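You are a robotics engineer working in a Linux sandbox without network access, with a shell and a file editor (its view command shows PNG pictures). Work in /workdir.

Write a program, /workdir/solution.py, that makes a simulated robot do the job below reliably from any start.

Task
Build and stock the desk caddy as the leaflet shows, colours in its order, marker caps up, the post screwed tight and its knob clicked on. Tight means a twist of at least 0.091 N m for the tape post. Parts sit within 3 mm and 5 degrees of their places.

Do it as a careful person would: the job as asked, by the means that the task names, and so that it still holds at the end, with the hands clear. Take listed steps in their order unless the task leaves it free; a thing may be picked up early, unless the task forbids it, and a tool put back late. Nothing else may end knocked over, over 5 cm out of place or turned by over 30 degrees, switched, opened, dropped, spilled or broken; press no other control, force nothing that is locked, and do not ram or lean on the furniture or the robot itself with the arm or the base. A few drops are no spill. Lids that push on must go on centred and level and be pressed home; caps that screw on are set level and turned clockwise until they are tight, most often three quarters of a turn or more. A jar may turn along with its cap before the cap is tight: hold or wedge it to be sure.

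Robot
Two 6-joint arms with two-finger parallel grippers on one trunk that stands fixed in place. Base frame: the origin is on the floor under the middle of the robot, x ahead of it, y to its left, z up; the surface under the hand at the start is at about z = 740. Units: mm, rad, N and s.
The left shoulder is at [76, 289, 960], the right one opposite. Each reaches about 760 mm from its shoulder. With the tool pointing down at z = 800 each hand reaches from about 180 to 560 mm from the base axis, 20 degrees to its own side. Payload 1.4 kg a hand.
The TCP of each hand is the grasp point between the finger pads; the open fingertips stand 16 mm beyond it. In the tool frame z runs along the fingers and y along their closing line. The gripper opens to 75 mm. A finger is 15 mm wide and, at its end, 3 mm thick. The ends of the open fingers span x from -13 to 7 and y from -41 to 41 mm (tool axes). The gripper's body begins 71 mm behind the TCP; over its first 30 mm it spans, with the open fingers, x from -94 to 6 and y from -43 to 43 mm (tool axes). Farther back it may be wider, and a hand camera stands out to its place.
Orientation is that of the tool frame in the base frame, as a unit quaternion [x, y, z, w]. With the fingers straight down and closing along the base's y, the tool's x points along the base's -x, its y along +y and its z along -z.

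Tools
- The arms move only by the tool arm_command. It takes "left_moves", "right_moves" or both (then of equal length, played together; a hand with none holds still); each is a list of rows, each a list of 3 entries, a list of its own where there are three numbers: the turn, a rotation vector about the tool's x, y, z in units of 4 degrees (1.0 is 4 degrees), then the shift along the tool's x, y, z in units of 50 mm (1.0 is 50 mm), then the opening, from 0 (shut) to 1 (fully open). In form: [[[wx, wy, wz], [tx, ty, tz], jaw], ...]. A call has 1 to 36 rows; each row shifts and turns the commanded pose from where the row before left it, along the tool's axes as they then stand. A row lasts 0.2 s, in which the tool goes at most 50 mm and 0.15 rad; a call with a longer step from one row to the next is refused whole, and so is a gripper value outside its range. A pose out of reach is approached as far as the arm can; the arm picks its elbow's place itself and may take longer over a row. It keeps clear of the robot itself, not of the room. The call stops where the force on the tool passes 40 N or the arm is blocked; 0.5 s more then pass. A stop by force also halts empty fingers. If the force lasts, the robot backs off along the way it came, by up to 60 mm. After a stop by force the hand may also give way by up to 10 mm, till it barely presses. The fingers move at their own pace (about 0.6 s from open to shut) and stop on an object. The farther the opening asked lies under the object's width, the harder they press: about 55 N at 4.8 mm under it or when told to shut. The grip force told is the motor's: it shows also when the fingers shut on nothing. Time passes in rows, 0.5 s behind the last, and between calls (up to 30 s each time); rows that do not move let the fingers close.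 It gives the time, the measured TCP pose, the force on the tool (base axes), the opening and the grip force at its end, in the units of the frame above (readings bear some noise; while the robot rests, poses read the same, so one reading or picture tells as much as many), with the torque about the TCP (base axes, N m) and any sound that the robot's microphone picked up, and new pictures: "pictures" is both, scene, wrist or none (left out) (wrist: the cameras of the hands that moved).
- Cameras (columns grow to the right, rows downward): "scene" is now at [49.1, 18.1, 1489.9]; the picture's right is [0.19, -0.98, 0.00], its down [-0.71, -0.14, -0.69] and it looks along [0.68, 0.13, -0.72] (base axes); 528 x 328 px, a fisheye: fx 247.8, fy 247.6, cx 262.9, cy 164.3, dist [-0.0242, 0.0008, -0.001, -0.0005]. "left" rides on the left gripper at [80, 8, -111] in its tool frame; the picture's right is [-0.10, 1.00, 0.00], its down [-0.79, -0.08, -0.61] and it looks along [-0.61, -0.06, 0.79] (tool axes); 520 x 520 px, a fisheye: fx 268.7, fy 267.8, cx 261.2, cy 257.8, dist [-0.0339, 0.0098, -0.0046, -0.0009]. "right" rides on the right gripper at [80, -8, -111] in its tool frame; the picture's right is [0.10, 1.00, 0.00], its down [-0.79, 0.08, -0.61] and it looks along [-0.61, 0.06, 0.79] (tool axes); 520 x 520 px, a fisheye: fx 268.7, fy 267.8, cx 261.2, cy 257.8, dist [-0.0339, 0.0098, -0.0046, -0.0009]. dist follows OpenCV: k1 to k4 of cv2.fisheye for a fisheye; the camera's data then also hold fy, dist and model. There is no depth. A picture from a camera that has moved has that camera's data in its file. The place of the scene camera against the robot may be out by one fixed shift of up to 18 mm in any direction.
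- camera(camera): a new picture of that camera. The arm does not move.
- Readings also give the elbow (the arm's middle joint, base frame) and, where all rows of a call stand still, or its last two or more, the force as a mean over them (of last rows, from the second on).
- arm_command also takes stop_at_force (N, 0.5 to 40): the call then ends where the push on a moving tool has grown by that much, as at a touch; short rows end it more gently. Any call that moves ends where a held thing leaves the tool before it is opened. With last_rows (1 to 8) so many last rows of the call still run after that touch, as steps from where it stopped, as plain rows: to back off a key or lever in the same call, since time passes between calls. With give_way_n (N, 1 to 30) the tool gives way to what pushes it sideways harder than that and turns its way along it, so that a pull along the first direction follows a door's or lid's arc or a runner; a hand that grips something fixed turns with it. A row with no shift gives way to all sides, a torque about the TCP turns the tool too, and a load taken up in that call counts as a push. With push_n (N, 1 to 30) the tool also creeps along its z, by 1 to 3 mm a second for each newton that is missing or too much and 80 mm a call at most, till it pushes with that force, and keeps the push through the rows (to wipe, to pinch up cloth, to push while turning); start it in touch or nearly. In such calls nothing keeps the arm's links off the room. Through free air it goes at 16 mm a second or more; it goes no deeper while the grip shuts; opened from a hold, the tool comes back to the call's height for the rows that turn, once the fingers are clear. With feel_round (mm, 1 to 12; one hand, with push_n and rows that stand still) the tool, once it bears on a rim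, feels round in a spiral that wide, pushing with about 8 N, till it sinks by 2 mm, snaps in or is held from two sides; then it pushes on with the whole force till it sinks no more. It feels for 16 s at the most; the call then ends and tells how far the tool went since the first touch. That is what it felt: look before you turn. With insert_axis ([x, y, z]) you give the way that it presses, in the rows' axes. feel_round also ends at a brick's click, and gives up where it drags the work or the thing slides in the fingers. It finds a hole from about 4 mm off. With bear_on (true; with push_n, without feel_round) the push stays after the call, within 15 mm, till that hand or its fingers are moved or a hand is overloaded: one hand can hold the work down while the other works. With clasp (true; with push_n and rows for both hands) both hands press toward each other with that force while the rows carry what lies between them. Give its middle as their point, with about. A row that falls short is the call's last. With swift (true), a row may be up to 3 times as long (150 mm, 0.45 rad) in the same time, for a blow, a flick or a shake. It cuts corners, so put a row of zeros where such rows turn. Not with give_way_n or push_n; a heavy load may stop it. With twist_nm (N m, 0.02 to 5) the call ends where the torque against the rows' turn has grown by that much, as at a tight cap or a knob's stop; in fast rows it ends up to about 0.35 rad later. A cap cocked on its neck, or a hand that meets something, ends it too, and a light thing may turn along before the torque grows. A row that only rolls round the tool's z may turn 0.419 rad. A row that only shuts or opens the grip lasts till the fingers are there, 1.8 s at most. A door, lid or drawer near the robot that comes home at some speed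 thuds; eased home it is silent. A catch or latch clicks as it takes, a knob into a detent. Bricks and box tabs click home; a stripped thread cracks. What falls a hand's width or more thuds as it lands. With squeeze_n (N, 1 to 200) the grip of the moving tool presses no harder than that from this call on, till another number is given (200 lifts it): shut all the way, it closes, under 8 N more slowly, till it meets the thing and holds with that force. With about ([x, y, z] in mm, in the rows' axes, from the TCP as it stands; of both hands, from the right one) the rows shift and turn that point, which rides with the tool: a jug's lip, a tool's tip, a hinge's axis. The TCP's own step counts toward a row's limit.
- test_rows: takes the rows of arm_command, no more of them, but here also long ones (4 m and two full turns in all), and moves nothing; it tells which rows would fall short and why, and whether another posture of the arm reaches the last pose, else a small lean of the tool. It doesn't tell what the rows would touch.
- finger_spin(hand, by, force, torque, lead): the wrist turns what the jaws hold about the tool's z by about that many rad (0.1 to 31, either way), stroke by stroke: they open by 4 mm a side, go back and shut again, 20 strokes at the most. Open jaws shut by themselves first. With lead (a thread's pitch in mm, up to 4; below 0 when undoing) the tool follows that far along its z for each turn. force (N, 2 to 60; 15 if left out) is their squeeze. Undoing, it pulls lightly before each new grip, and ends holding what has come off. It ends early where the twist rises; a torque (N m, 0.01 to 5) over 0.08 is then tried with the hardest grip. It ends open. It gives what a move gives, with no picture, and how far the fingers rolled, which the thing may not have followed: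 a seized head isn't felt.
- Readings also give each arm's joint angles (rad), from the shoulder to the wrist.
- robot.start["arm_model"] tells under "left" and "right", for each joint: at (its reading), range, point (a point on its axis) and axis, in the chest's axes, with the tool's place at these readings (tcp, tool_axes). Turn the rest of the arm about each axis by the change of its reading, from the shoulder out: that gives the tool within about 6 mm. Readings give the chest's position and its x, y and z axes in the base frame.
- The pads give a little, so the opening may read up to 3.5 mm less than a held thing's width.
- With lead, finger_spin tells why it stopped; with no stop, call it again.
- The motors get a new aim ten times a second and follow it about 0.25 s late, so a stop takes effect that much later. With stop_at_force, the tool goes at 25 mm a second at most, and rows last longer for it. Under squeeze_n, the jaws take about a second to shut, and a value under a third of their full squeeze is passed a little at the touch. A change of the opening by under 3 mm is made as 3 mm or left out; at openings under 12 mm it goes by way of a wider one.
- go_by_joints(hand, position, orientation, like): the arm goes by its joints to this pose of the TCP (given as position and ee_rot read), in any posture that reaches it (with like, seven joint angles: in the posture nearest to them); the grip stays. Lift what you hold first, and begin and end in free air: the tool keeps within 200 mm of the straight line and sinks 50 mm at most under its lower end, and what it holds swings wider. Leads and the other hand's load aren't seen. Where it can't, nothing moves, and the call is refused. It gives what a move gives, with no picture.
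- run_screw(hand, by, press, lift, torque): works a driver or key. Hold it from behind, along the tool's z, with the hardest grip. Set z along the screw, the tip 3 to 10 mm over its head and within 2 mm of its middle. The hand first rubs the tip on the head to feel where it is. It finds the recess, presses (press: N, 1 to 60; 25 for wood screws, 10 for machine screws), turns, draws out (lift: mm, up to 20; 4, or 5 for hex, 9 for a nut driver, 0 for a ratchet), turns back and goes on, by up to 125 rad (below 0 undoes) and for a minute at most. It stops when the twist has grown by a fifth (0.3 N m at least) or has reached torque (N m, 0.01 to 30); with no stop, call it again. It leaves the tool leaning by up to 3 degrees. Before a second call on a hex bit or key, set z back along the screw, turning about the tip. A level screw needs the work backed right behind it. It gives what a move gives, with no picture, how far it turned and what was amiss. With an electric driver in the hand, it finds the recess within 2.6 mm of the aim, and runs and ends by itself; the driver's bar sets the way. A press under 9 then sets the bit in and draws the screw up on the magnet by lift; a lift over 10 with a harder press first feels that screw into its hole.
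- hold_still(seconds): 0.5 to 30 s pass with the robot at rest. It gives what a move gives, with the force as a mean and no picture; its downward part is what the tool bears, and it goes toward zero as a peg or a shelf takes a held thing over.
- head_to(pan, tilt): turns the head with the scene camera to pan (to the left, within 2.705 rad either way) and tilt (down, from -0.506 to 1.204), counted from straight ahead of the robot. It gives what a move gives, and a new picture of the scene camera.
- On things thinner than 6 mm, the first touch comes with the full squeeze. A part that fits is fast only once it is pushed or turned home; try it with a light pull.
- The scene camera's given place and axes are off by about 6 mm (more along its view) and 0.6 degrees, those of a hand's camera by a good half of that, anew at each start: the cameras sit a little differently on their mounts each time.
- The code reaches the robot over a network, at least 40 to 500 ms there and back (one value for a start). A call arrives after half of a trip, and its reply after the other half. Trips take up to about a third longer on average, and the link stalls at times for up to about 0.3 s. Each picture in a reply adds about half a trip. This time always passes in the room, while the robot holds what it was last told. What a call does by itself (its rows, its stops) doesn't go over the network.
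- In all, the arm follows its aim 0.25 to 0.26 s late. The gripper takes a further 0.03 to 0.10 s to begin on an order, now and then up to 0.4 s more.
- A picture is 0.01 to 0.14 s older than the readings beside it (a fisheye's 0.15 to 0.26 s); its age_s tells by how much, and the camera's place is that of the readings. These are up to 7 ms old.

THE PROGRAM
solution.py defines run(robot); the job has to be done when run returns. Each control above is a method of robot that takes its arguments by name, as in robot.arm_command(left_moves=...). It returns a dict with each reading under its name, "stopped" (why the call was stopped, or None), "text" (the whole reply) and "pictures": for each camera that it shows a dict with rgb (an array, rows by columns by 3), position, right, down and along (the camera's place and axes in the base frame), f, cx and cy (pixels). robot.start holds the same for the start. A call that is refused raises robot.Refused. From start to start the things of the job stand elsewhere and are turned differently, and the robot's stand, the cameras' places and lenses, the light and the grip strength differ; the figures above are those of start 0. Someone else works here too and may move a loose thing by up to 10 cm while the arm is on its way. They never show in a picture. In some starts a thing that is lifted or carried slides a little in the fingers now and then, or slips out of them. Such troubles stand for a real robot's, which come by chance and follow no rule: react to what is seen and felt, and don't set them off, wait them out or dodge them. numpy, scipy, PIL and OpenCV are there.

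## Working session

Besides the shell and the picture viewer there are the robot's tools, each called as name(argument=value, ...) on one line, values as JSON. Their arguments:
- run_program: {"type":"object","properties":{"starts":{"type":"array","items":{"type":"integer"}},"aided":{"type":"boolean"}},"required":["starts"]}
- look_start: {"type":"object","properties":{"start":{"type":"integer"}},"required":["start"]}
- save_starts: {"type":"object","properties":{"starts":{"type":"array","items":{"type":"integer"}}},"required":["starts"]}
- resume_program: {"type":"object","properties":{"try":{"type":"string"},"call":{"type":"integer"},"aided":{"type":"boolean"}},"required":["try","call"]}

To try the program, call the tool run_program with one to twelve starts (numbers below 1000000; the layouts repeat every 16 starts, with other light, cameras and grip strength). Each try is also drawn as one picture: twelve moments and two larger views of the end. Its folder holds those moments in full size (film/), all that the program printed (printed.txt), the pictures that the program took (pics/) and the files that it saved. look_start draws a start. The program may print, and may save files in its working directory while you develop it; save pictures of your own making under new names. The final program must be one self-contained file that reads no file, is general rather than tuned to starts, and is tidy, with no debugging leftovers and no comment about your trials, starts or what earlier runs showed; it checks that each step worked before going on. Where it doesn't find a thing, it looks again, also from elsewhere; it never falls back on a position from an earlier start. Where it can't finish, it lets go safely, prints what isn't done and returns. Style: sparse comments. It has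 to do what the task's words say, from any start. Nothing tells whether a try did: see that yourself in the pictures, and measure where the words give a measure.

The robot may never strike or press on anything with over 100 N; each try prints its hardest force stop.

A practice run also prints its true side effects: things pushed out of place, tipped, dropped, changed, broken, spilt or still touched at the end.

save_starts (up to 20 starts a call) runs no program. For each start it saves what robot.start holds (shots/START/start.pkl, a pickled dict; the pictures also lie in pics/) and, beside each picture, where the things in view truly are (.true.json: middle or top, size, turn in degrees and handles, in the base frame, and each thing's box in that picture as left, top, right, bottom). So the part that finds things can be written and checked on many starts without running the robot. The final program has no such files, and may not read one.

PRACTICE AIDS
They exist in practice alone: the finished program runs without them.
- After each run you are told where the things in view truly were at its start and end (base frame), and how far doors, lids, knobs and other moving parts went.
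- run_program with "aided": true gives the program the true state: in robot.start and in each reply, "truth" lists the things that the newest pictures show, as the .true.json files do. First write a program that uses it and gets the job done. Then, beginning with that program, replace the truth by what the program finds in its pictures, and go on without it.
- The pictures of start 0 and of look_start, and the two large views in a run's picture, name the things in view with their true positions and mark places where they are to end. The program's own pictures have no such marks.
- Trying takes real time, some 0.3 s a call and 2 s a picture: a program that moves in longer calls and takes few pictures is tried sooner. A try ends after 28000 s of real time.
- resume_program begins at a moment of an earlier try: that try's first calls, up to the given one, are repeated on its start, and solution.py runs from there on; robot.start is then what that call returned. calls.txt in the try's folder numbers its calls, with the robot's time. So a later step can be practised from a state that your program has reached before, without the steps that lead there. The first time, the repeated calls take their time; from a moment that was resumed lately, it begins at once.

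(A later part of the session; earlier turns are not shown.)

View /workdir/tmp/a.png

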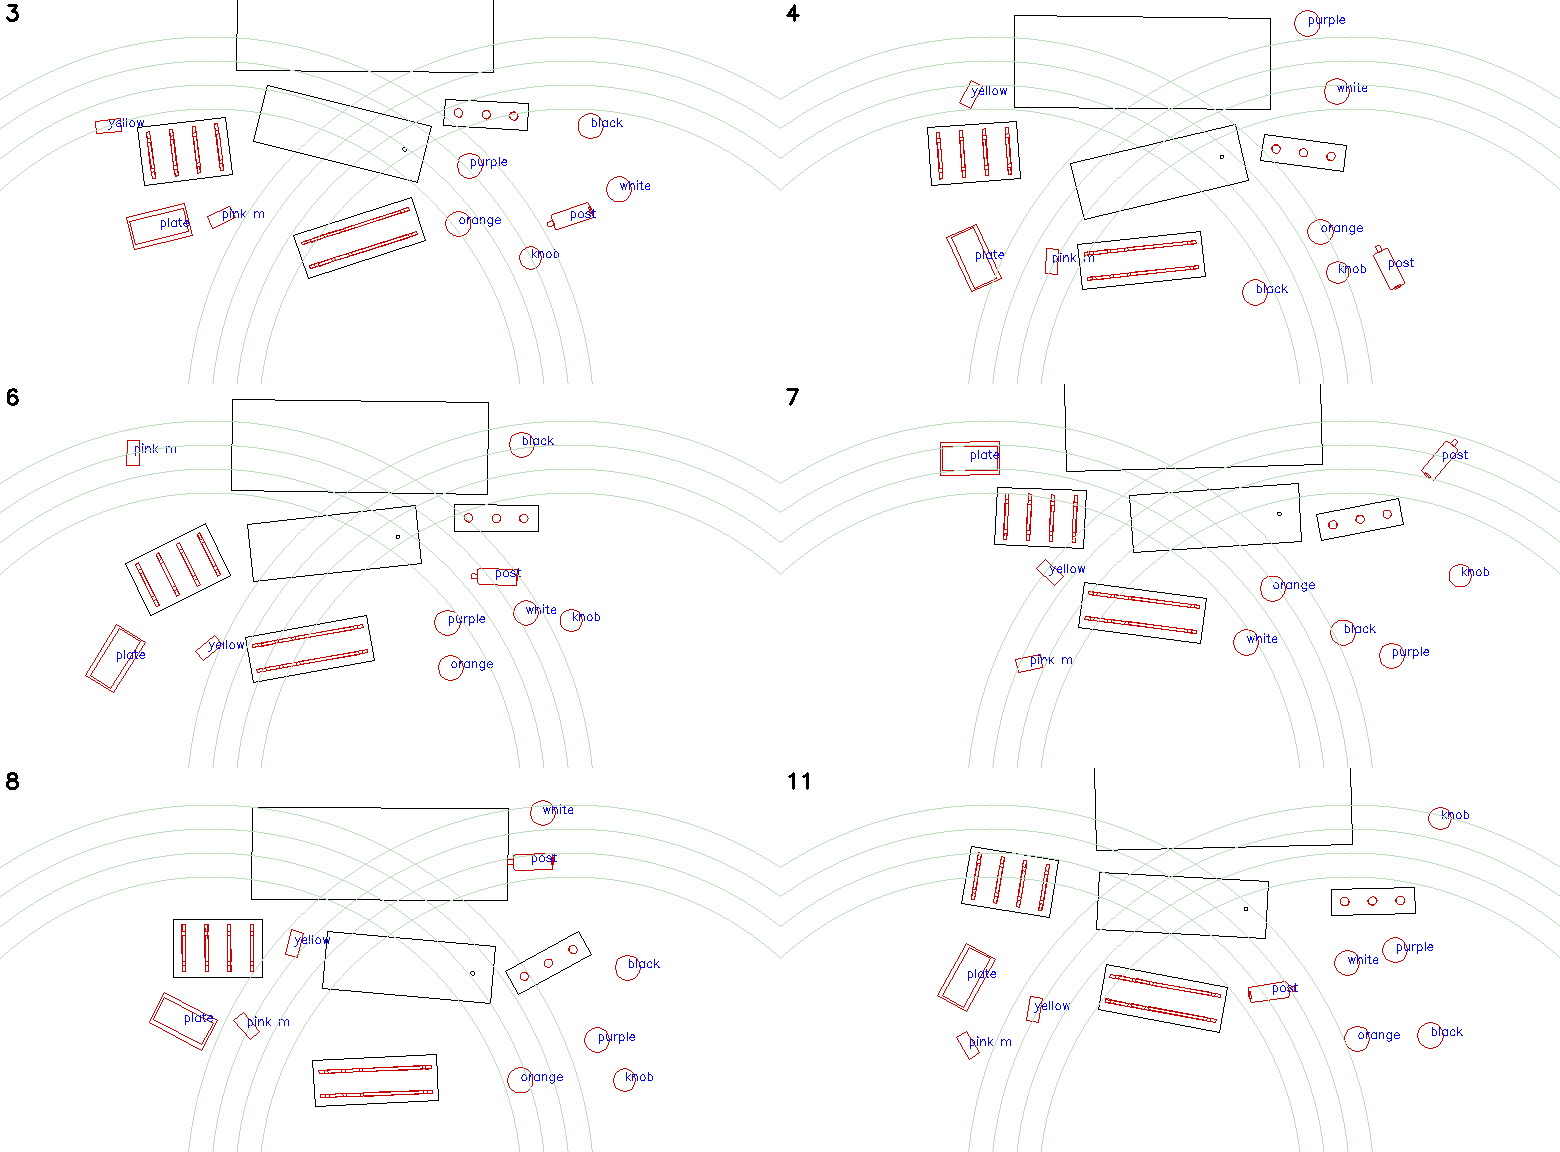

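```bash
cd /workdir/dev; wc -l src/*.py; cat lib.py; cat src/a_geom.py src/b_parts.py
```

```text
  271 src/a_geom.py
  161 src/b_parts.py
   66 src/c_kin.py
  120 src/d_picture.py
  271 src/e_world.py
  144 src/f_arm.py
  126 src/g_search.py
  201 src/h_plan.py
  145 src/i_rig.py
  138 src/j_lookout.py
  217 src/k_handler.py
  126 src/l_job.py
 1986 total
import sys,glob,pickle,time,os
sys.path.insert(0,'/workdir/dev')
for _f in sorted(glob.glob('/workdir/dev/src/*.py')): exec(compile(open(_f).read(),_f,'exec'))
from PIL import Image
np.set_printoptions(precision=2,suppress=True,linewidth=200)
def save(im,path): Image.fromarray(np.clip(np.asarray(im),0,255).astype(np.uint8)).save(path)
def tile(ims,n):
    ims=list(ims); h=max(i.shape[0] for i in ims); w=max(i.shape[1] for i in ims)
    ims=[np.pad(i,((0,h-i.shape[0]),(0,w-i.shape[1]),(0,0))) for i in ims]
    while len(ims)%n: ims.append(ims[0]*0)
    return np.vstack([np.hstack(ims[i:i+n]) for i in range(0,len(ims),n)])
def survey_log(s): return pickle.load(open(glob.glob(f'/workdir/runs/01[01]_start{s}')[0]+'/log.pkl','rb'))
def draw(world,pic,bodies=None,k=2,gam=0.7,box=None,col=(255,0,0)):
    im=cv2.resize((255*(pic.rgb/255.)**gam).astype(np.uint8),None,fx=k,fy=k,interpolation=cv2.INTER_CUBIC)
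    if bodies is None:
        bodies=world.present()+[f for a in world.arms if a.camera is pic.camera for f in a.fingers]
    for o in (world.outlines(pic,bodies) if bodies else []):
        for u in (o.uv+.5)*k-.5: cv2.circle(im,(int(round(u[0])),int(round(u[1]))),1 if k>3 else 0,col,-1)
    if box is not None: im=im[max(0,int(box[1]*k)):int(box[3]*k),max(0,int(box[0]*k)):int(box[2]*k)]
    return np.ascontiguousarray(np.rot90(im,2)) if pic.rgb.shape[0]==520 else im
def truth_of(r):
    T={}
    for t in r.get('truth',[]): T.setdefault(t['name'],[]).append(t)
    return T
def tpose(ts,z=740):
    c=np.mean([t['centre'] for t in ts],0); return flat(c[0],c[1],z,ts[0]['yaw']*DEG)
# ---- dev harness
LOG={'f':None,'n':0,'calls':0}
def note(*a):
    if LOG['f']: print('[%d]'%LOG['calls'],*[fmt(x) for x in a],file=LOG['f'],flush=True)
def fmt(x):
    if isinstance(x,Match): return '<e%.2f c%.2f s%.2f n%d%s>'%(x.edges,x.colour,x.share,x.count,'' if x.fits else ' NO')
    if isinstance(x,(float,np.floating)): return '%.2f'%x
    if isinstance(x,np.ndarray): return '('+' '.join('%.1f'%v for v in x.ravel())+')'
    return x
WATCH=set()
def record(job,tool,r):
    with open('stiff.pkl','ab') as f:
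        for a in job.arms: pickle.dump((LOG['calls'],tool,a.side,joints_for(a.side,a.command)[0],joints_for(a.side,read_pose(r,a.name))[0],r[a.name+'_force'],r[a.name+'_wrist_torque'],r.get(a.name+'_mean force'),r['stopped']),f)
def odd(tool,r):
    new=[k for k in r if not k.startswith(('left','right','chest','head')) and k not in('stopped','text','clock','pictures','truth')]
    if new: note('ODD',{k:r[k] for k in new})
    for t in r.get('truth',[]):
        if t['name'] in WATCH: note('TRUTH',t)
    if r['stopped']: note('STOPPED',r['stopped'])
def snap(job,pic):
    if LOG['f']:
        ok,png=cv2.imencode('.png',pic.rgb)
        d=dict(f=pic.focus[0],fy=pic.focus[1],cx=pic.middle[0],cy=pic.middle[1],dist=pic.distortion)
        pickle.dump((job.world,pic.camera,d,png),open('ov/%04d.pkl'%LOG['calls'],'wb'))
def unsnap(run,call,start='*'):
    w,cam,d,png=pickle.load(open(glob.glob(f'/workdir/runs/{run:03d}_start{start}/ov/{call:04d}.pkl')[0],'rb'))
    d['rgb']=cv2.imdecode(png,1); return w,Picture(d,cam)
def show(job,pic):
    if LOG['f']:
        cv2.imwrite('ov/%04d.jpg'%LOG['calls'],draw(job.world,pic,k=2)[...,::-1],[cv2.IMWRITE_JPEG_QUALITY,92])
class Counted:
    def __init__(s,robot): s.r=robot; s.start=robot.start; s.Refused=robot.Refused; s.last=robot.start
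    def __getattr__(s,n):
        def f(**k):
            LOG['calls']+=1; s.last=getattr(s.r,n)(**k); return s.last
        return f
def checkpoint(job,tag):
    r,job.robot=job.robot,None; pickle.dump((LOG['calls'],tag,job),open('ck_%04d.pkl'%LOG['calls'],'wb')); job.robot=r; note('=== checkpoint',tag)
def begin(robot,ck=None):
    LOG['f']=open('log.txt','w'); LOG['calls']=0; os.makedirs('ov',exist_ok=True); robot=Counted(robot)
    if ck is None: return Job(robot),0
    LOG['calls'],tag,job=pickle.load(open(ck,'rb')); job.robot=robot; return job,tag
"""Builds and stocks the desk caddy. Units: mm, rad, N."""
from collections import namedtuple
from functools import cache, cached_property, partial
from itertools import permutations, product

import cv2
import numpy as np
from scipy.linalg import block_diag
from scipy.spatial import ConvexHull, cKDTree
from scipy.spatial.transform import Rotation

# ---------------------------------------------------------------- geometry

X, Y, Z = np.eye(3)
DEG = np.pi / 180


def rot(axis, angle):
    return cv2.Rodrigues(np.asarray(axis, float) * angle)[0]


def rotvec(R):
    return Rotation.from_matrix(R).as_rotvec()


def frame(p=(0, 0, 0), R=None):
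    T = np.eye(4)
    T[:3, 3] = p
    if R is not None:
        T[:3, :3] = R
    return T


def flat(x, y, z, yaw=0.0):
    return frame((x, y, z), rot(Z, yaw))


def inverse(T):
    out = np.array(T)
    out[..., :3, :3] = np.swapaxes(T[..., :3, :3], -1, -2)
    out[..., :3, 3:] = -out[..., :3, :3] @ T[..., :3, 3:]
    return out


def apply(T, P):
    """Points moved by one frame, or by each of several."""
    return np.asarray(P, float) @ np.swapaxes(T[..., :3, :3], -1, -2) + (T[:3, 3] if T.ndim == 2 else T[..., None, :3, 3])


def motion(v):
    """The rigid motion with shift v[:3] and rotation vector v[3:]."""
    return frame(v[:3], rot(v[3:], 1.0))


def twist(T):
    return np.r_[T[:3, 3], rotvec(T[:3, :3])]


def adjoint(T):
    """Turns a small motion in the frame's own axes into one about the origin."""
    R = T[:3, :3]
    return np.block([[R, np.cross(T[:3, 3], R.T).T], [np.zeros((3, 3)), R]])


def shifted(T, d):
    out = np.array(T)
    out[..., :3, 3] += d
    return out


def turned(T, w, about):
    R = rot(w, 1.0)
    return frame(about + R @ (T[:3, 3] - about), R @ T[:3, :3])


def blend(A, B, t):
    w = rotvec(A[:3, :3].T @ B[:3, :3])
    return frame(A[:3, 3] + t * (B[:3, 3] - A[:3, 3]), A[:3, :3] @ rot(w, t))


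def yaw_of(T):
    return np.arctan2(T[1, 0], T[0, 0])


def wrap(a, period=2 * np.pi):
    return (a + period / 2) % period - period / 2


def norm(v):
    return np.linalg.norm(v, axis=-1)


def unit(v):
    v = np.asarray(v, float)
    return v / np.maximum(norm(v), 1e-9)[..., None]


def angle_between(a, b):
    return np.arccos(np.clip(unit(a) @ unit(b), -1, 1))


def corners(lo, hi):
    return np.array(list(product(*zip(lo, hi))), float)


def grid(*axes):
    return np.array(list(product(*axes)), float)


def rectangle(lo, hi):
    return [(lo[0], lo[1]), (hi[0], lo[1]), (hi[0], hi[1]), (lo[0], hi[1])]


def spokes(n):
    a = np.arange(n) * 2 * np.pi / n
    return np.c_[np.cos(a), np.sin(a), 0 * a]


def rod(a, b, radius):
    """Points round the two ends of a cylinder."""
    u = unit(np.cross(np.subtract(b, a), (0.3, 0.5, 0.8)))
    rim = radius * spokes(10)[:, :2] @ [u, unit(np.cross(np.subtract(b, a), u))]
    return np.r_[a + rim, b + rim]


class Solid:
    """A convex body."""

    def __init__(self, points):
        hull = ConvexHull(points)
        self.points = np.asarray(points, float)[hull.vertices]
        self.facets = hull.points[hull.simplices]
        planes = np.unique(hull.equations.round(4), axis=0)
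        self.normals, self.offsets = planes[:, :3], planes[:, 3]
        self.centre = (self.points.min(0) + self.points.max(0)) / 2
        self.radius = norm(self.points - self.centre).max()

    def distance(self, P):
        """A lower bound of the distance of points, negative inside."""
        return (P @ self.normals.T + self.offsets).max(-1)

    def hides(self, eye, P, grow):
        a = self.normals @ eye + self.offsets - grow
        d = (P - eye) @ self.normals.T
        t = -a / np.where(np.abs(d) < 1e-9, 1e-9, d)
        enter = np.where(d < 0, t, 0).max(-1)
        leave = np.where(d >= 0, t, 1).min(-1)
        return enter < np.minimum(leave, 1)

    def skin(self, step):
        """Points all over the surface, about a step apart."""
        P = [self.points]
        for facet in self.facets:
            n = int(norm(facet - np.roll(facet, 1, 0)).max() / step * 2) + 1
            w = np.argwhere(np.add.outer(range(n + 1), range(n + 1)) <= n) / n
            P.append(facet[0] + w @ (facet[1:] - facet[0]))
        P = np.concatenate(P)
        first = np.unique(np.round(P / step), axis=0, return_index=True)[1]
        return P[np.union1d(first, np.arange(len(self.points)))]

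    @cached_property
    def coat(self):
        return self.skin(9.0)


class Shape:
    """A part as its sharp edges, its curved faces, spots of its colour and the convex bodies that fill it."""

    def __init__(self):
        self.edges, self.creases = np.zeros((2, 0, 4, 3))
        self.curved = np.zeros((0, 4))
        self.spots = np.zeros((0, 2, 3))
        self.solids = []

    def line(self, a, b, n1, n2, step=2.5):
        a, b = np.asarray(a, float), np.asarray(b, float)
        n = max(1, int(norm(b - a) / step))
        rows = np.tile(np.array([a, unit(b - a), n1, n2], float), (n, 1, 1))
        rows[:, 0] += np.outer((np.arange(n) + 0.5) / n, b - a)
        self.edges = np.concatenate([self.edges, rows])
        return self

    def prism(self, outline, lo, hi, axes=(X, Y, Z), hole=False):
        """Edges of a counter-clockwise outline in the first two axes, drawn out along the third."""
        u, v, w = axes
        P = np.array([a * u + b * v for a, b in outline])
        out = [np.cross(unit(b - a), np.cross(u, v)) for a, b in zip(P, np.roll(P, -1, 0))]
        for i, (a, b) in enumerate(zip(P, np.roll(P, -1, 0))):
            self.line(a + hi * w, b + hi * w, w, -out[i] if hole else out[i])
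            if not hole:
                self.line(a + lo * w, b + lo * w, -w, out[i])
                if out[i] @ out[i - 1] < 0.8:
                    self.line(a + lo * w, a + hi * w, out[i], out[i - 1])
        return self

    def fill(self, points):
        self.solids.append(Solid(points))
        return self

    def box(self, lo, hi):
        return self.prism(rectangle(lo, hi), lo[2], hi[2]).fill(corners(lo, hi))

    def circle(self, radius, z, up, x=0.0, hole=False):
        out = spokes(max(12, int(3 * radius)))
        rows = np.stack([radius * out + (x, 0, z), np.cross(Z, out), 0 * out + up * Z, -out if hole else out], 1)
        self.edges = np.concatenate([self.edges, rows])
        return self

    def lathe(self, profile, x=0.0):
        """A convex round body from its rising profile of radius and height."""
        profile = np.array(profile, float)
        slopes = np.divide(*np.diff(profile, axis=0).T)
        for a, b, slope in zip(profile, profile[1:], slopes):
            n = max(1, int(norm(b - a) / 2.2))
            self.curved = np.r_[self.curved, [(x, *(a + t * (b - a)), slope) for t in (np.arange(n) + 0.5) / n]]
        for (r, z), below, above in zip(profile[1:], slopes, slopes[1:]):
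            out = spokes(int(3 * r))
            self.creases = np.r_[self.creases, np.stack([r * out + (x, 0, z), np.cross(Z, out), out - below * Z, out - above * Z], 1)]
        return self.fill(np.concatenate([r * spokes(16) + (x, 0, z) for r, z in profile]))

    def cylinder(self, radius, lo, hi):
        return self.lathe([(radius, lo), (radius, hi)]).circle(radius, lo, -1).circle(radius, hi, 1)

    def paint(self, P, normals):
        self.spots = np.concatenate([self.spots, np.stack([P, 0 * P + normals], 1)])
        return self

    def silhouette(self, eye):
        """Points and directions where the round faces turn away from an eye."""
        facing = np.einsum("nkj,nj->nk", self.creases[:, 2:], eye - self.creases[:, 0])
        x, r, z, slope = self.curved.T
        cosine = (r + slope * (eye[2] - z)) / np.hypot(eye[0] - x, eye[1])
        rows = [self.creases[facing.prod(1) < 0, :2]]
        for side in (-1, 1):
            angle = np.arctan2(eye[1], eye[0] - x) + side * np.arccos(np.clip(cosine, -1, 1))
            out = np.c_[np.cos(angle), np.sin(angle), 0 * x]
            rows.append(np.stack([r[:, None] * out + np.c_[x, 0 * x, z], unit(slope[:, None] * out + Z)], 1)[np.abs(cosine) < 1])
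        return np.concatenate(rows)

    def contour(self, eye):
        """Points and directions of the outlines that face an eye."""
        facing = np.einsum("nkj,nj->nk", self.edges[:, 2:], unit(eye - self.edges[:, 0]))
        return np.r_[self.edges[facing.max(1) > 0.03, :2], self.silhouette(eye)].swapaxes(0, 1)

    def upper_edges(self, up):
        """Short stretches of the outlines that show from all sides above."""
        sharp = self.edges[(self.edges[:, 2:] @ up).max(1) > 0.6, :2]
        return np.cumsum(sharp if len(sharp) > 20 or len(self.curved) < 6 else np.r_[sharp, self.silhouette(1e4 * up + X)], 1)

    def facing_spots(self, eye):
        return self.spots[(unit(eye - self.spots[:, 0]) * self.spots[:, 1]).sum(1) > 0.25, 0]

    @cached_property
    def points(self):
        return np.concatenate([solid.points for solid in self.solids])

    @cached_property
    def skin(self):
        return np.concatenate([solid.skin(6.0) for solid in self.solids])

    @cached_property
    def centre(self):
        return (self.points.min(0) + self.points.max(0)) / 2

    @cached_property
    def radius(self):
        return norm(self.points - self.centre).max()

    @cached_property
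    def step(self):
        return np.clip(self.radius / 16, 3.5, 10)
# ---------------------------------------------------------------- parts

TABLE = 740.0
BASE_TOP, GROOVE_FLOOR, GROOVE_X, GROOVE_Y, STUD_X = 13.5, 7.5, -37.3, 25.0, 106.5
WALL_TOP, SLOTS = 56.8, (-81.7, -52.6, -23.6, 81.7)
HOLES = (-32.0, 0.0, 32.0)
RACK_FLOOR, LONG_RACK, CROSS_RACK, MARKER_RACK = 4.0, (-21, 21), (-57, -19, 19, 57), (-46, 0, 46)
POST_RADIUS, POST_LENGTH, POST_FOOT, KNOB_RADIUS = 13.2, 67.0, 1.8, 18.7
ROLL_HEIGHT = 15.0
LEAFLET_SIZE, LEAFLET_LEAN = (427.0, 304.0), 29.5 * DEG
ROLL_COLOURS = ("purple", "orange", "black", "white")
MEMO_COLOURS = ("yellow", "pink")
MARKER_COLOURS = ("red", "blue", "green")
UPRIGHT = (X, Z, -Y)
FULL_OPENING = 75.0
CAMERA_SOLIDS = [Solid(corners((70, -22, -134), (104, 22, -99))), Solid(rod((-15, 0, -116), (85, 0, -116), 12))]


def base_shape():
    shape = Shape().box((-141, -48, 0), (141, 48, BASE_TOP))
    for y in (-GROOVE_Y, GROOVE_Y):
        shape.prism(rectangle((GROOVE_X - 94.1, y - 3.1), (GROOVE_X + 94.1, y + 3.1)), 0, BASE_TOP, hole=True)
    shape.lathe([(3, BASE_TOP), (3, 23), (0.8, 26)], STUD_X)
    return shape.paint(grid(np.linspace(-132, 132, 12), (-40, -10, 10, 40), [BASE_TOP]), Z)


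def long_wall_shape():
    outline, top = [(-93.5, 0), (93.5, 0), (93.5, WALL_TOP)], WALL_TOP
    for x in SLOTS[::-1]:
        outline += [(x + 4.5, top), (x + 3, top - 1.5), (x + 3, 31.6), (x - 3, 31.6), (x - 3, top - 1.5), (x - 4.5, top)]
    shape = Shape().prism(outline + [(-93.5, top)], -2.5, 2.5, UPRIGHT).fill(corners((-93.5, -2.5, 0), (93.5, 2.5, 31.6)))
    for a, b in zip((-96.5,) + SLOTS, SLOTS + (96.5,)):
        shape.fill(corners((a + 3, -2.5, 30), (b - 3, 2.5, top)))
    for side in (-1, 1):
        shape.paint(grid((-88, -67, -38, -8, 15, 40, 67, 88), [2.5 * side], (22, 45)), side * Y)
    return shape.paint(grid((-67, -38, -8, 15, 40, 67), [0], [top]), Z)


def cross_wall_shape():
    arch = [(39 * np.cos(a), 51.4 + 14.4 * np.sin(a)) for a in np.linspace(0, np.pi, 19)]
    outline = [(-39, 0)]
    for x in (-GROOVE_Y, GROOVE_Y):
        outline += [(x - 3.05, 0), (x - 3.05, 26), (x + 3.05, 26), (x + 3.05, 0)]
    shape = Shape().prism(outline + [(39, 0)] + arch, -2.5, 2.5, UPRIGHT)
    shape.fill([(x, y, z) for x, z in arch[::2] + [(-39, 26), (39, 26)] for y in (-2.5, 2.5)])
    for a, b in ((-39, -28.05), (-21.95, 21.95), (28.05, 39)):
        shape.fill(corners((a, -2.5, 0), (b, 2.5, 28)))
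    for side in (-1, 1):
        shape.paint(grid((-30, -10, 10, 30), [2.5 * side], (36, 52)), side * Y)
    return shape.paint(np.array([(x, 0, z) for x, z in arch[5:14:2]]), Z)


def rack_shape(x, y, z, grooves=(), reach=0.0):
    shape = Shape().box((-x, -y, 0), (x, y, z))
    for at in grooves:
        shape.prism(rectangle((-reach, at - 3), (reach, at + 3)), 0, z, hole=True)
    top = np.r_[grid(np.linspace(5 - x, x - 5, 6), (5 - y, y - 5), [z]), grid((5 - x, x - 5), np.linspace(5 - y, y - 5, 5), [z])]
    return shape.paint(top, Z)


def plate_shape():
    shape = Shape().box((-49.5, -27.7, 6.3), (49.5, 27.7, 16)).fill(corners((-46, -20, 0), (46, 20, 7)))
    for x in HOLES:
        shape.circle(7.2, 16, 1, x, hole=True)
    return shape.paint(np.r_[grid((-43, -21, 0, 21, 43), (-21, 21), [16]), grid((-16, 16), [0], [16])], Z)


def post_shape():
    r, h = POST_RADIUS, POST_LENGTH
    shape = Shape().lathe([(r - 0.5, POST_FOOT), (r, POST_FOOT + 0.5), (r, h - 3), (r - 2.3, h)]).fill(rod(0 * Z, 3 * Z, 6))
    shape.circle(r - 0.5, POST_FOOT, -1).circle(r - 2.3, h, 1)
    shape.lathe([(3.9, h), (3.9, h + 9), (2.9, h + 10.2)]).circle(2.9, h + 10.2, 1)
    for z in (8, 24, 40, 54):
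        shape.paint(r * spokes(10) + z * Z, spokes(10))
    return shape


def knob_shape():
    r = KNOB_RADIUS
    shape = Shape().lathe([(r - 2, 0), (r, 2), (r, 11.5), (15.4, 20)]).circle(r - 2, 0, -1).circle(15.4, 20, 1)
    return shape.paint(9 * spokes(8) + 20 * Z, Z).paint(r * spokes(8) + 8 * Z, spokes(8))


def roll_shape():
    shape = Shape().cylinder(21, 0, ROLL_HEIGHT).circle(14.4, ROLL_HEIGHT, 1, hole=True)
    return shape.paint(18.8 * spokes(16) + ROLL_HEIGHT * Z, Z).paint(21 * spokes(16) + 7.5 * Z, spokes(16))


def memo_shape():
    shape = Shape().box((-10.35, -20.8, 0), (10.35, 20.8, 77.8)).paint(grid((-5, 5), (-15, 0, 15), [77.8]), Z)
    for side in (-1, 1):
        shape.paint(grid([10.35 * side], (-14, 14), (10, 40, 68)), side * X)
        shape.paint(grid([0], [20.8 * side], (10, 40, 68)), side * Y)
    return shape


def marker_shape():
    shape = Shape().lathe([(5.5, 0), (6.7, 1.5), (6.7, 82)]).lathe([(7, 82), (7, 120), (5.5, 122.5)])
    for z in (60, 92, 102, 112):
        shape.paint(7 * spokes(10) + z * Z, spokes(10))
    return shape


def leaflet_shape():
    (w, h), (across, up, out) = LEAFLET_SIZE, LEAFLET_PLANE[:3, :3].T
    shape = Shape().prism(rectangle((-w / 2, 0), (w / 2, h)), -0.1, 0, (across, up, out))
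    shape.fill(apply(LEAFLET_PLANE, corners((-w / 2, 0, -3), (w / 2, h, 0))))
    return shape.paint(apply(LEAFLET_PLANE, grid(np.linspace(5 - w / 2, w / 2 - 5, 9), np.linspace(5, h - 5, 6), [0])), out)


def finger_shape(side):
    """One finger of the shut hand, in the tool's axes."""
    inner, outer = [(5.3, 0, 16), (7, 0, -2), (6.4, 3.4, -53)], [(6.2, 2.7, 16), (6.2, 7.6, -11.4), (6.5, 22.7, -48.6)]
    back = [(-3.2, 0, 16), (-15.4, 0, 3.3), (-37.3, 1.5, -21.2)]
    inner, outer, back = (np.array(P, float) * (1, side, 1) for P in (inner, outer, back))
    shape = Shape()
    for P, normal in ((outer, side * Y), (back, -side * Y), (inner, -side * Y)):
        for a, b in zip(P, P[1:]):
            shape.line(a, b, normal, normal if P is back else X)
    shape.line(inner[0], outer[0], X, X, 1.0)
    shape.fill(np.r_[inner[:2], outer[:2], back[:2], np.array([(-3.2, 2.7, 16), (7, 0, -11), (-28, 0, -11), (-28, 6, -11)]) * (1, side, 1)])
    root = [(7, 0, -2), (6.2, 7.6, -11.4), (-28, 0, -11), (-28, 6, -11), (6.5, 4, -60), (6.5, 25, -60), (6.5, 22.7, -48.6), (-70, 4, -60),
            (-62, 25, -60), (-60, 3, -47), (-60, 12, -47)]
    shape.fill(np.array(root) * (1, side, 1))
    return shape.fill(corners((-96, 3 * side, -72), (5, 26 * side, -55)))


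def palm_shape():
    shape = Shape().fill(corners((-96, -44, -84), (7, 44, -61))).fill(rod((-44, 0, -80), (-44, 0, -200), 32))
    shape.solids += CAMERA_SOLIDS
    return shape.fill(corners((-96, -18, -104), (-70, 18, -80)))


LEAFLET_PLANE = frame(R=rot(Y, LEAFLET_LEAN) @ np.array([-Y, Z, -X]).T)
SHAPES = {
    "base": base_shape(), "long wall": long_wall_shape(), "cross wall": cross_wall_shape(), "plate": plate_shape(),
    "post": post_shape(), "knob": knob_shape(), "roll": roll_shape(), "memo": memo_shape(), "marker": marker_shape(),
    "long rack": rack_shape(103, 38, 15.3, LONG_RACK, 94), "cross rack": rack_shape(48.2, 74.2, 15, CROSS_RACK, 39.5),
    "marker rack": rack_shape(69.5, 21.8, 34.3),
    "leaflet": leaflet_shape(), "left finger": finger_shape(-1), "right finger": finger_shape(1), "palm": palm_shape(),
}


def resting(kind, up, period):
    """The pose of a part that rests on the table at the origin with one of its axes up, and the turns to try."""
    shape = SHAPES[kind]
    R = np.eye(3) if up[2] > 0.5 else rot(X, np.pi) if up[2] < -0.5 else rot(np.cross(up, Z), np.pi / 2)
    place = -R @ shape.centre * (1, 1, 0) + (TABLE - (shape.points @ R[2]).min()) * Z
    return frame(place, R), np.arange(0, period + 1e-6, (6 if shape.radius > 80 else 12) * DEG)


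USUAL_RESTS = {
    "leaflet": [(frame((0, 0, TABLE)), np.arange(-30, 31, 5) * DEG)], "base": [resting("base", Z, 2 * np.pi)],
    "post": [resting("post", X, 2 * np.pi), resting("post", Z, 0)], "knob": [resting("knob", Z, 0)], "roll": [resting("roll", Z, 0)],
    **{kind: [resting(kind, Z, np.pi)] for kind in ("long rack", "cross rack", "marker rack", "plate", "memo")},
}
OTHER_RESTS = {
    "long wall": [resting("long wall", up, 2 * np.pi) for up in (Y, -Y)], "cross wall": [resting("cross wall", Y, 2 * np.pi)],
    "plate": [resting("plate", -Z, np.pi), resting("plate", Y, 2 * np.pi)], "marker": [resting("marker", X, 2 * np.pi)],
    "knob": [resting("knob", X, 2 * np.pi)], "roll": [resting("roll", X, np.pi)], "memo": [resting("memo", up, np.pi) for up in (X, Y)],
}
```

```bash
cd /workdir/dev; cat src/c_kin.py src/h_plan.py
```

```text
# ---------------------------------------------------------------- arm geometry

DOWN = np.diag([-1.0, 1.0, -1.0])
JOINT_LOW = np.array([-2.583, -1.536, 0.035, -1.536, 0.035, -2.059])
JOINT_HIGH = np.array([3.019, 2.059, 3.054, 1.536, 3.107, 2.059])
UPPER_ARM, FOREARM, WRIST_LINK, HAND = 264.0, np.array([-60.0, 0, 245]), 74.0, np.array([44.0, 0, 166.3])
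FULL_STRETCH = UPPER_ARM + norm(FOREARM)


def spin(axis, angles):
    """Rotations about a base axis (0, 1 or 2), for any number of angles."""
    R = np.zeros(np.shape(angles) + (3, 3))
    i, j = (axis + 1) % 3, (axis + 2) % 3
    R[..., axis, axis] = 1
    R[..., i, i] = R[..., j, j] = np.cos(angles)
    R[..., j, i] = np.sin(angles)
    R[..., i, j] = -R[..., j, i]
    return R


def shoulder(side):
    return np.array([60.0, 300.0 * side, 960.0])


def linkage(side, q):
    """The tool's pose, and a point and the direction of each joint's axis; side is 1 on the left, -1 on the right."""
    R1 = spin(2, -side * q[..., 0])
    R2 = R1 @ spin(1, q[..., 1])
    R3 = R2 @ spin(1, q[..., 2])
    R4 = R3 @ spin(1, q[..., 3])
    R5 = R4 @ spin(0, -side * q[..., 4])
    R = R5 @ spin(1, q[..., 5]) @ spin(0, side * np.pi / 2)
    steps = [0 * R1[..., 0] + shoulder(side), 20 * R1[..., 0], UPPER_ARM * R2[..., 2], R3 @ FOREARM, WRIST_LINK * R4[..., 2]]
    points = np.cumsum(np.stack(steps + [0 * steps[0]], -2), -2)
    axes = np.stack([-side * R1[..., 2], R1[..., 1], R1[..., 1], R1[..., 1], -side * R4[..., 0], R5[..., 1]], -2)
    T = np.zeros(R.shape[:-2] + (4, 4))
    T[..., :3, :3], T[..., :3, 3], T[..., 3, 3] = R, points[..., 5, :] + R @ HAND, 1
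    return T, points, axes


def joints_for(side, T):
    """The joint angles for a pose of the tool, and how much farther the arm could stretch."""
    R = T[..., :3, :3]
    x, y, z = np.moveaxis(T[..., :3, 3] - R @ HAND - shoulder(side), -1, 0)
    heading = np.arctan2(y, x)
    M = spin(2, -heading) @ R
    pitch = np.arctan2(M[..., 0, 2], M[..., 2, 2]) % (2 * np.pi)
    q5 = np.arccos(np.clip(-side * M[..., 1, 2], -1, 1))
    N = spin(0, side * q5) @ spin(1, -pitch) @ M @ spin(0, -side * np.pi / 2)
    out, up = np.hypot(x, y) - 20 - WRIST_LINK * np.sin(pitch), z - WRIST_LINK * np.cos(pitch)
    span, fore = np.hypot(out, up), norm(FOREARM)
    bend = np.arccos(np.clip((span ** 2 - UPPER_ARM ** 2 - fore ** 2) / (2 * UPPER_ARM * fore), -1, 1))
    q2 = np.arctan2(out, up) - np.arctan2(fore * np.sin(bend), UPPER_ARM + fore * np.cos(bend))
    q3 = bend + np.arctan2(-FOREARM[0], FOREARM[2])
    q = np.stack([-side * heading, q2, q3, pitch - q2 - q3, q5, np.arctan2(N[..., 0, 2], N[..., 0, 0])], -1)
    return q, FULL_STRETCH - span


def joint_loads(side, q):
    """Rough torques of the arm's own weight, in N m."""
    T, P, axes = linkage(side, q)
    centres = [(P[..., 1, :] + P[..., 2, :]) / 2, (P[..., 2, :] + P[..., 3, :]) / 2, (P[..., 3, :] + P[..., 4, :]) / 2,
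               P[..., 4, :], P[..., 4, :] + T[..., :3, :3] @ (5, 0, 70)]
    levers = axes[..., 1:2] * X - axes[..., :1] * Y
    return sum(0.00981 * mass * ((centre[..., None, :] - P) * levers).sum(-1) * (np.arange(6) < i + 2)
               for i, (centre, mass) in enumerate(zip(centres, (1.3, 1.0, 0.45, 0.4, 0.7))))
# ---------------------------------------------------------------- clearance, paths and grasps

PAD = np.array([0.0, 0, 7])
SPINS = np.array([flat(0, 0, 0, a) for a in np.arange(24) * np.pi / 12])
SYMMETRIES = {"long wall": SPINS[:1], "cross wall": SPINS[::12], "plate": SPINS[::12], "memo": SPINS[::12], "base": SPINS[:1],
              "post": SPINS, "knob": SPINS, "roll": SPINS, "marker": SPINS}
Grasp = namedtuple("Grasp", "tool width opening cost slack", defaults=[0.0])
Reach = namedtuple("Reach", "score tool symmetry")


class Trouble(Exception):
    """A step has not worked; it may be tried again."""


def pinches(closing, up, width, spare, points, leans, flips=(1,), lean_cost=0.5):
    """Grasps across an axis at some points (x, y, z and a cost), leaning about that axis by so many degrees."""
    grasps = []
    for (*point, cost), lean, flip in product(points, leans, flips):
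        z, y = rot(closing, lean * DEG) @ -up, flip * closing
        R = np.array([np.cross(y, z), y, z]).T
        grasps.append(Grasp(frame(point - R @ PAD, R), width, min(FULL_OPENING, width + spare), cost + lean_cost * min(abs(lean) / 45, 1.5) ** 1.5))
    return grasps


LEANS, ALL_ROUND = [*range(-50, 51, 10), -45, 45], range(-180, 180, 10)
GRASPS = {
    "long wall": pinches(Y, Z, 5, 20, [(x, 0, WALL_TOP - 13, abs(x) / 60) for x in (-38, -6, 3, 15, 30, 50)], LEANS, (1, -1)),
    "cross wall": pinches(Y, Z, 5, 18, [(0, 0, 55, 0), (-13, 0, 54, 0.3), (13, 0, 54, 0.3)], LEANS),
    "plate": pinches(Y, Z, 55.4, 20, [(x, 0, 12.5, abs(x) / 50) for x in (-30, -15, 0, 15, 30)], LEANS),
    "memo": pinches(Y, Z, 41.6, 24, [(0, 0, 68, 0)], LEANS) + pinches(X, Z, 20.7, 24, [(0, 0, 68, 0.3), (0, 0, 76, 0.6)], LEANS),
    "post": pinches(Y, Z, 2 * POST_RADIUS, 24, [(0, 0, z, 0) for z in (24, 38, 52)], ALL_ROUND, lean_cost=0.2),
    "knob": pinches(Y, Z, 2 * KNOB_RADIUS, 24, [(0, 0, 11.5, 0)], LEANS),
    "roll": pinches(Y, Z, 42, 24, [(0, 0, 11.5, 0)], LEANS),
    "marker": pinches(Y, Z, 14, 20, [(0, 0, 108, 0), (0, 0, 92, 0.3)], LEANS),
}
SCREWING = pinches(Y, Z, 2 * POST_RADIUS, 24, [(0, 0, 52, 0)], range(-40, 41, 10), lean_cost=1.5)


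def ease(arm, tools):
    """How comfortably an arm reaches poses: 1 at best, negative if it doesn't; and the readings there."""
    q, spare = arm.joints_to(tools)
    room = np.minimum(q - JOINT_LOW, JOINT_HIGH - q) - (0.04, 0.04, 0.04, 0.04, 0.25, 0.05)
    return np.minimum(np.minimum((spare - 7) / 30, room.min(-1) / 0.25), 1), q


def trunk_gap(side, P):
    """How far points are from the robot's trunk and from the arm's own shoulder."""
    beyond = np.stack([P[..., 0], np.abs(P[..., 1]), P[..., 2]], -1) - (165, 430, 860)
    return np.minimum(norm(np.maximum(beyond, 0)) + np.minimum(beyond.max(-1), 0), norm(P[..., :2] - shoulder(side)[:2]) - 68)


def hand_solids(width):
    """The hand's convex bodies, each with its pose in the tool's axes and the room that it needs."""
    fingers = [(solid, frame(sign * width / 2 * Y), room) for kind, sign in (("left finger", -1), ("right finger", 1))
               for solid, room in zip(SHAPES[kind].solids, (1.0, 1.5, 3.0))]
    return fingers + [(solid, np.eye(4), 5.0) for solid in SHAPES["palm"].solids]


def carried(thing, local):
    return [(solid, local, 0.0) for solid in thing.shape.solids]


class Obstacles:
    """What one arm may hit, as points."""

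    def __init__(self, arm, without=(), more=(), other_arm=True):
        self.arm, world = arm, arm.world
        holders = (None,) + (tuple(a for a in world.arms if a is not arm) if other_arm else ())
        clouds = [apply(t.pose(), t.shape.skin) for t in world.present() if t.root().parent in holders and t not in without]
        clouds += [apply(pose, solid.coat) for other in holders[1:] for _, solid, pose in other.solids()]
        self.points = np.concatenate([[-1e3 * X], *clouds, *more])
        self.tree = cKDTree(self.points)

    def gaps(self, qs, solids, enough=25.0):
        """How far the arm stays from everything at each set of readings, beyond the room that it needs."""
        arm = self.arm
        tools, balls, (readings, joints, _) = arm.true_pose(qs), arm.balls(qs), linkage(arm.side, qs)
        gaps = np.minimum(self.tree.query(balls)[0], balls[..., 2] - TABLE).min(1) - BALL_RADIUS - 5
        gaps = np.minimum(np.minimum(gaps, enough), trunk_gap(arm.side, joints[:, 4]) - 65 - arm.berth)
        for solid, local, room in solids:
            near = trunk_gap(arm.side, apply(readings @ local, solid.centre[None])[:, 0]) - solid.radius - arm.berth < gaps
            gaps[near] = np.minimum(gaps[near], trunk_gap(arm.side, apply(readings[near] @ local, solid.coat)).min(1) - arm.berth)
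            poses = tools @ local
            gaps = np.minimum(gaps, apply(poses, solid.points)[..., 2].min(1) - TABLE - room)
            centres = apply(poses, solid.centre[None])[:, 0]
            for i in np.flatnonzero(self.tree.query(centres)[0] - solid.radius - room < gaps):
                near = self.points[self.tree.query_ball_point(centres[i], solid.radius + room + max(gaps[i], 0))]
                gaps[i] = min(gaps[i], solid.distance(apply(inverse(poses[i]), near)).min(initial=np.inf) - room)
        return gaps


def joint_line(arm, a, b, stride=35.0):
    """Readings from a (left out) to b, each a row's way from the last."""
    tools = linkage(arm.side, np.linspace(a, b, 9))[0]
    steps = np.array([twist(inverse(A) @ B) for A, B in zip(tools, tools[1:])])
    count = int(8 * max(norm(steps[:, :3]).max() / stride, norm(steps[:, 3:]).max() / (stride / 290))) + 1
    return np.linspace(a, b, count + 1)[1:]


def plan_path(arm, goal, solids, wanted=22.0):
    """Readings that lead from the present ones to a goal in a wide berth, or None."""
    obstacles, rng, start = Obstacles(arm), arm.world.rng, arm.angles()
    ends = np.array([start, goal])
    at_ends, end_tools = obstacles.gaps(ends, solids), arm.true_pose(ends)

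    def raised(q, height):
        tool = arm.true_pose(q)
        inward = unit((shoulder(arm.side) - tool[:3, 3]) * (1, 1, 0))
        eases, qs = ease(arm, np.array([shifted(tool, h * (Z + t * inward)) for h in (height, height / 2) for t in (0, 0.3, 0.8, -0.4)]))
        return qs[eases > 0][0] if height and eases.max() > 0 else q

    def routes():
        for a, b in sorted(product((0, 50, 110, 180), repeat=2), key=sum):
            yield [raised(start, a), raised(goal, b)]
        for _ in range(60):
            a, b = raised(start, rng.uniform(20, 180)), raised(goal, rng.uniform(20, 180))
            yield [a, np.clip((a + b) / 2 + rng.normal(size=6) * 0.45, JOINT_LOW + 0.1, JOINT_HIGH - 0.1), b]

    best = (0, None)
    for count, route in enumerate(routes()):
        stops = [start, *route, goal]
        fine = np.concatenate([joint_line(arm, a, b, 18.0) for a, b in zip(stops, stops[1:])])
        away = norm(arm.true_pose(fine)[:, None, :3, 3] - end_tools[:, :3, 3])
        needed = np.minimum((np.minimum(at_ends, 12) - 1.5 + 0.2 * away).min(1), wanted)
        shortfall = (needed - obstacles.gaps(fine, solids)).max()
        if 10 - shortfall > best[0] and (shortfall <= 0 or min(at_ends.min(), 12) > shortfall):
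            best = (10 - shortfall, stops)
        if best[0] >= 10 or (count >= 16 and best[1]):
            break
    stops = best[1]
    return stops and np.concatenate([joint_line(arm, a, b) for a, b in zip(stops, stops[1:]) if a is not b] or [ends[1:]])


class Station:
    """How one arm can have its hand on a thing that is at a certain pose, coming from above."""

    def __init__(self, arm, thing, pose, lift, spare=None):
        self.arm, self.thing, self.pose, self.lift, self.spare = arm, thing, pose, lift, spare
        self.symmetries = SYMMETRIES[thing.kind]
        self.obstacles = Obstacles(arm, [thing], [apply(pose, thing.shape.skin)], other_arm=False)
        self.rated = {}

    def eases(self, grasp):
        tools = self.pose @ self.symmetries @ grasp.tool
        eases, qs = ease(self.arm, np.stack([tools, shifted(tools, self.lift / 2 * Z), shifted(tools, self.lift * Z)], 1))
        return eases.min(1) + grasp.slack / 20, qs, tools

    def hope(self, grasp):
        return self.eases(grasp)[0].max()

    def reach(self, grasp):
        """The best way to have a grasp here, or None."""
        if id(grasp) not in self.rated:
            (eases, qs, tools), best = self.eases(grasp), None
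            solids = hand_solids(grasp.opening if self.spare is None else min(FULL_OPENING, grasp.width + self.spare))
            for i in np.argsort(-eases):
                if eases[i] <= 0 or (best and best.score >= eases[i] - 0.05):
                    break
                if all(self.obstacles.gaps(q[None], solids, 1.0)[0] > -grasp.slack for q in qs[i]):
                    score = eases[i] - 0.08 * (6 - self.roominess(qs[i, :1], solids))
                    if not best or score > best.score:
                        best = Reach(score, tools[i], self.symmetries[i])
            self.rated[id(grasp)] = (grasp, best)
        return self.rated[id(grasp)][1]

    def roominess(self, qs, solids):
        return self.obstacles.gaps(qs, solids[1:3] + solids[4:], 6.0)[0]


def best_grasp(stations, grasps):
    """The grasp that suits one arm best at all of its stations, with its score."""
    hopes = [[station.hope(grasp) for station in stations] for grasp in grasps]
    hopes = np.array([sum(h) - grasp.cost if min(h) > 0 else -np.inf for h, grasp in zip(hopes, grasps)])
    best = (-np.inf, None)
    for i in np.argsort(-hopes):
        if hopes[i] <= best[0]:
            break
        if all(station.reach(grasps[i]) for station in stations):
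            score = sum(station.reach(grasps[i]).score for station in stations) - grasps[i].cost
            best = max(best, (score, grasps[i]), key=lambda b: b[0])
    return best


def best_arc(arms, post):
    """The hand and the grasp with which a standing post is best turned, and the tool's poses about its foot, clockwise."""
    turns, options, foot = spin(2, -np.arange(0, 360, 5) * DEG), [], post.pose()[:3, 3]
    for arm in arms:
        obstacles = Obstacles(arm, [post], other_arm=False)
        for grasp in SCREWING:
            tools = np.array([frame(R=R) for R in turns]) @ grasp.tool
            eases, qs = ease(arm, shifted(tools, foot))
            eases[ease(arm, shifted(tools, foot + 35 * Z))[0] < 0] = 0
            for i in np.flatnonzero(eases > 0.15):
                eases[i] *= obstacles.gaps(qs[i:i + 1], hand_solids(grasp.opening), 5.0)[0] > 3
            for first, count in product(range(len(turns)), (6, 9, 12, 15, 18, 21)):
                arc = (first + np.arange(count + 1)) % len(turns)
                if eases[arc].min() > 0.15:
                    options.append((np.log(count) + eases[arc].min() - grasp.cost, arm, grasp, tools[arc]))
    if not options:
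        raise Trouble("no hand can turn the post")
    return max(options, key=lambda option: option[0])[1:]
```

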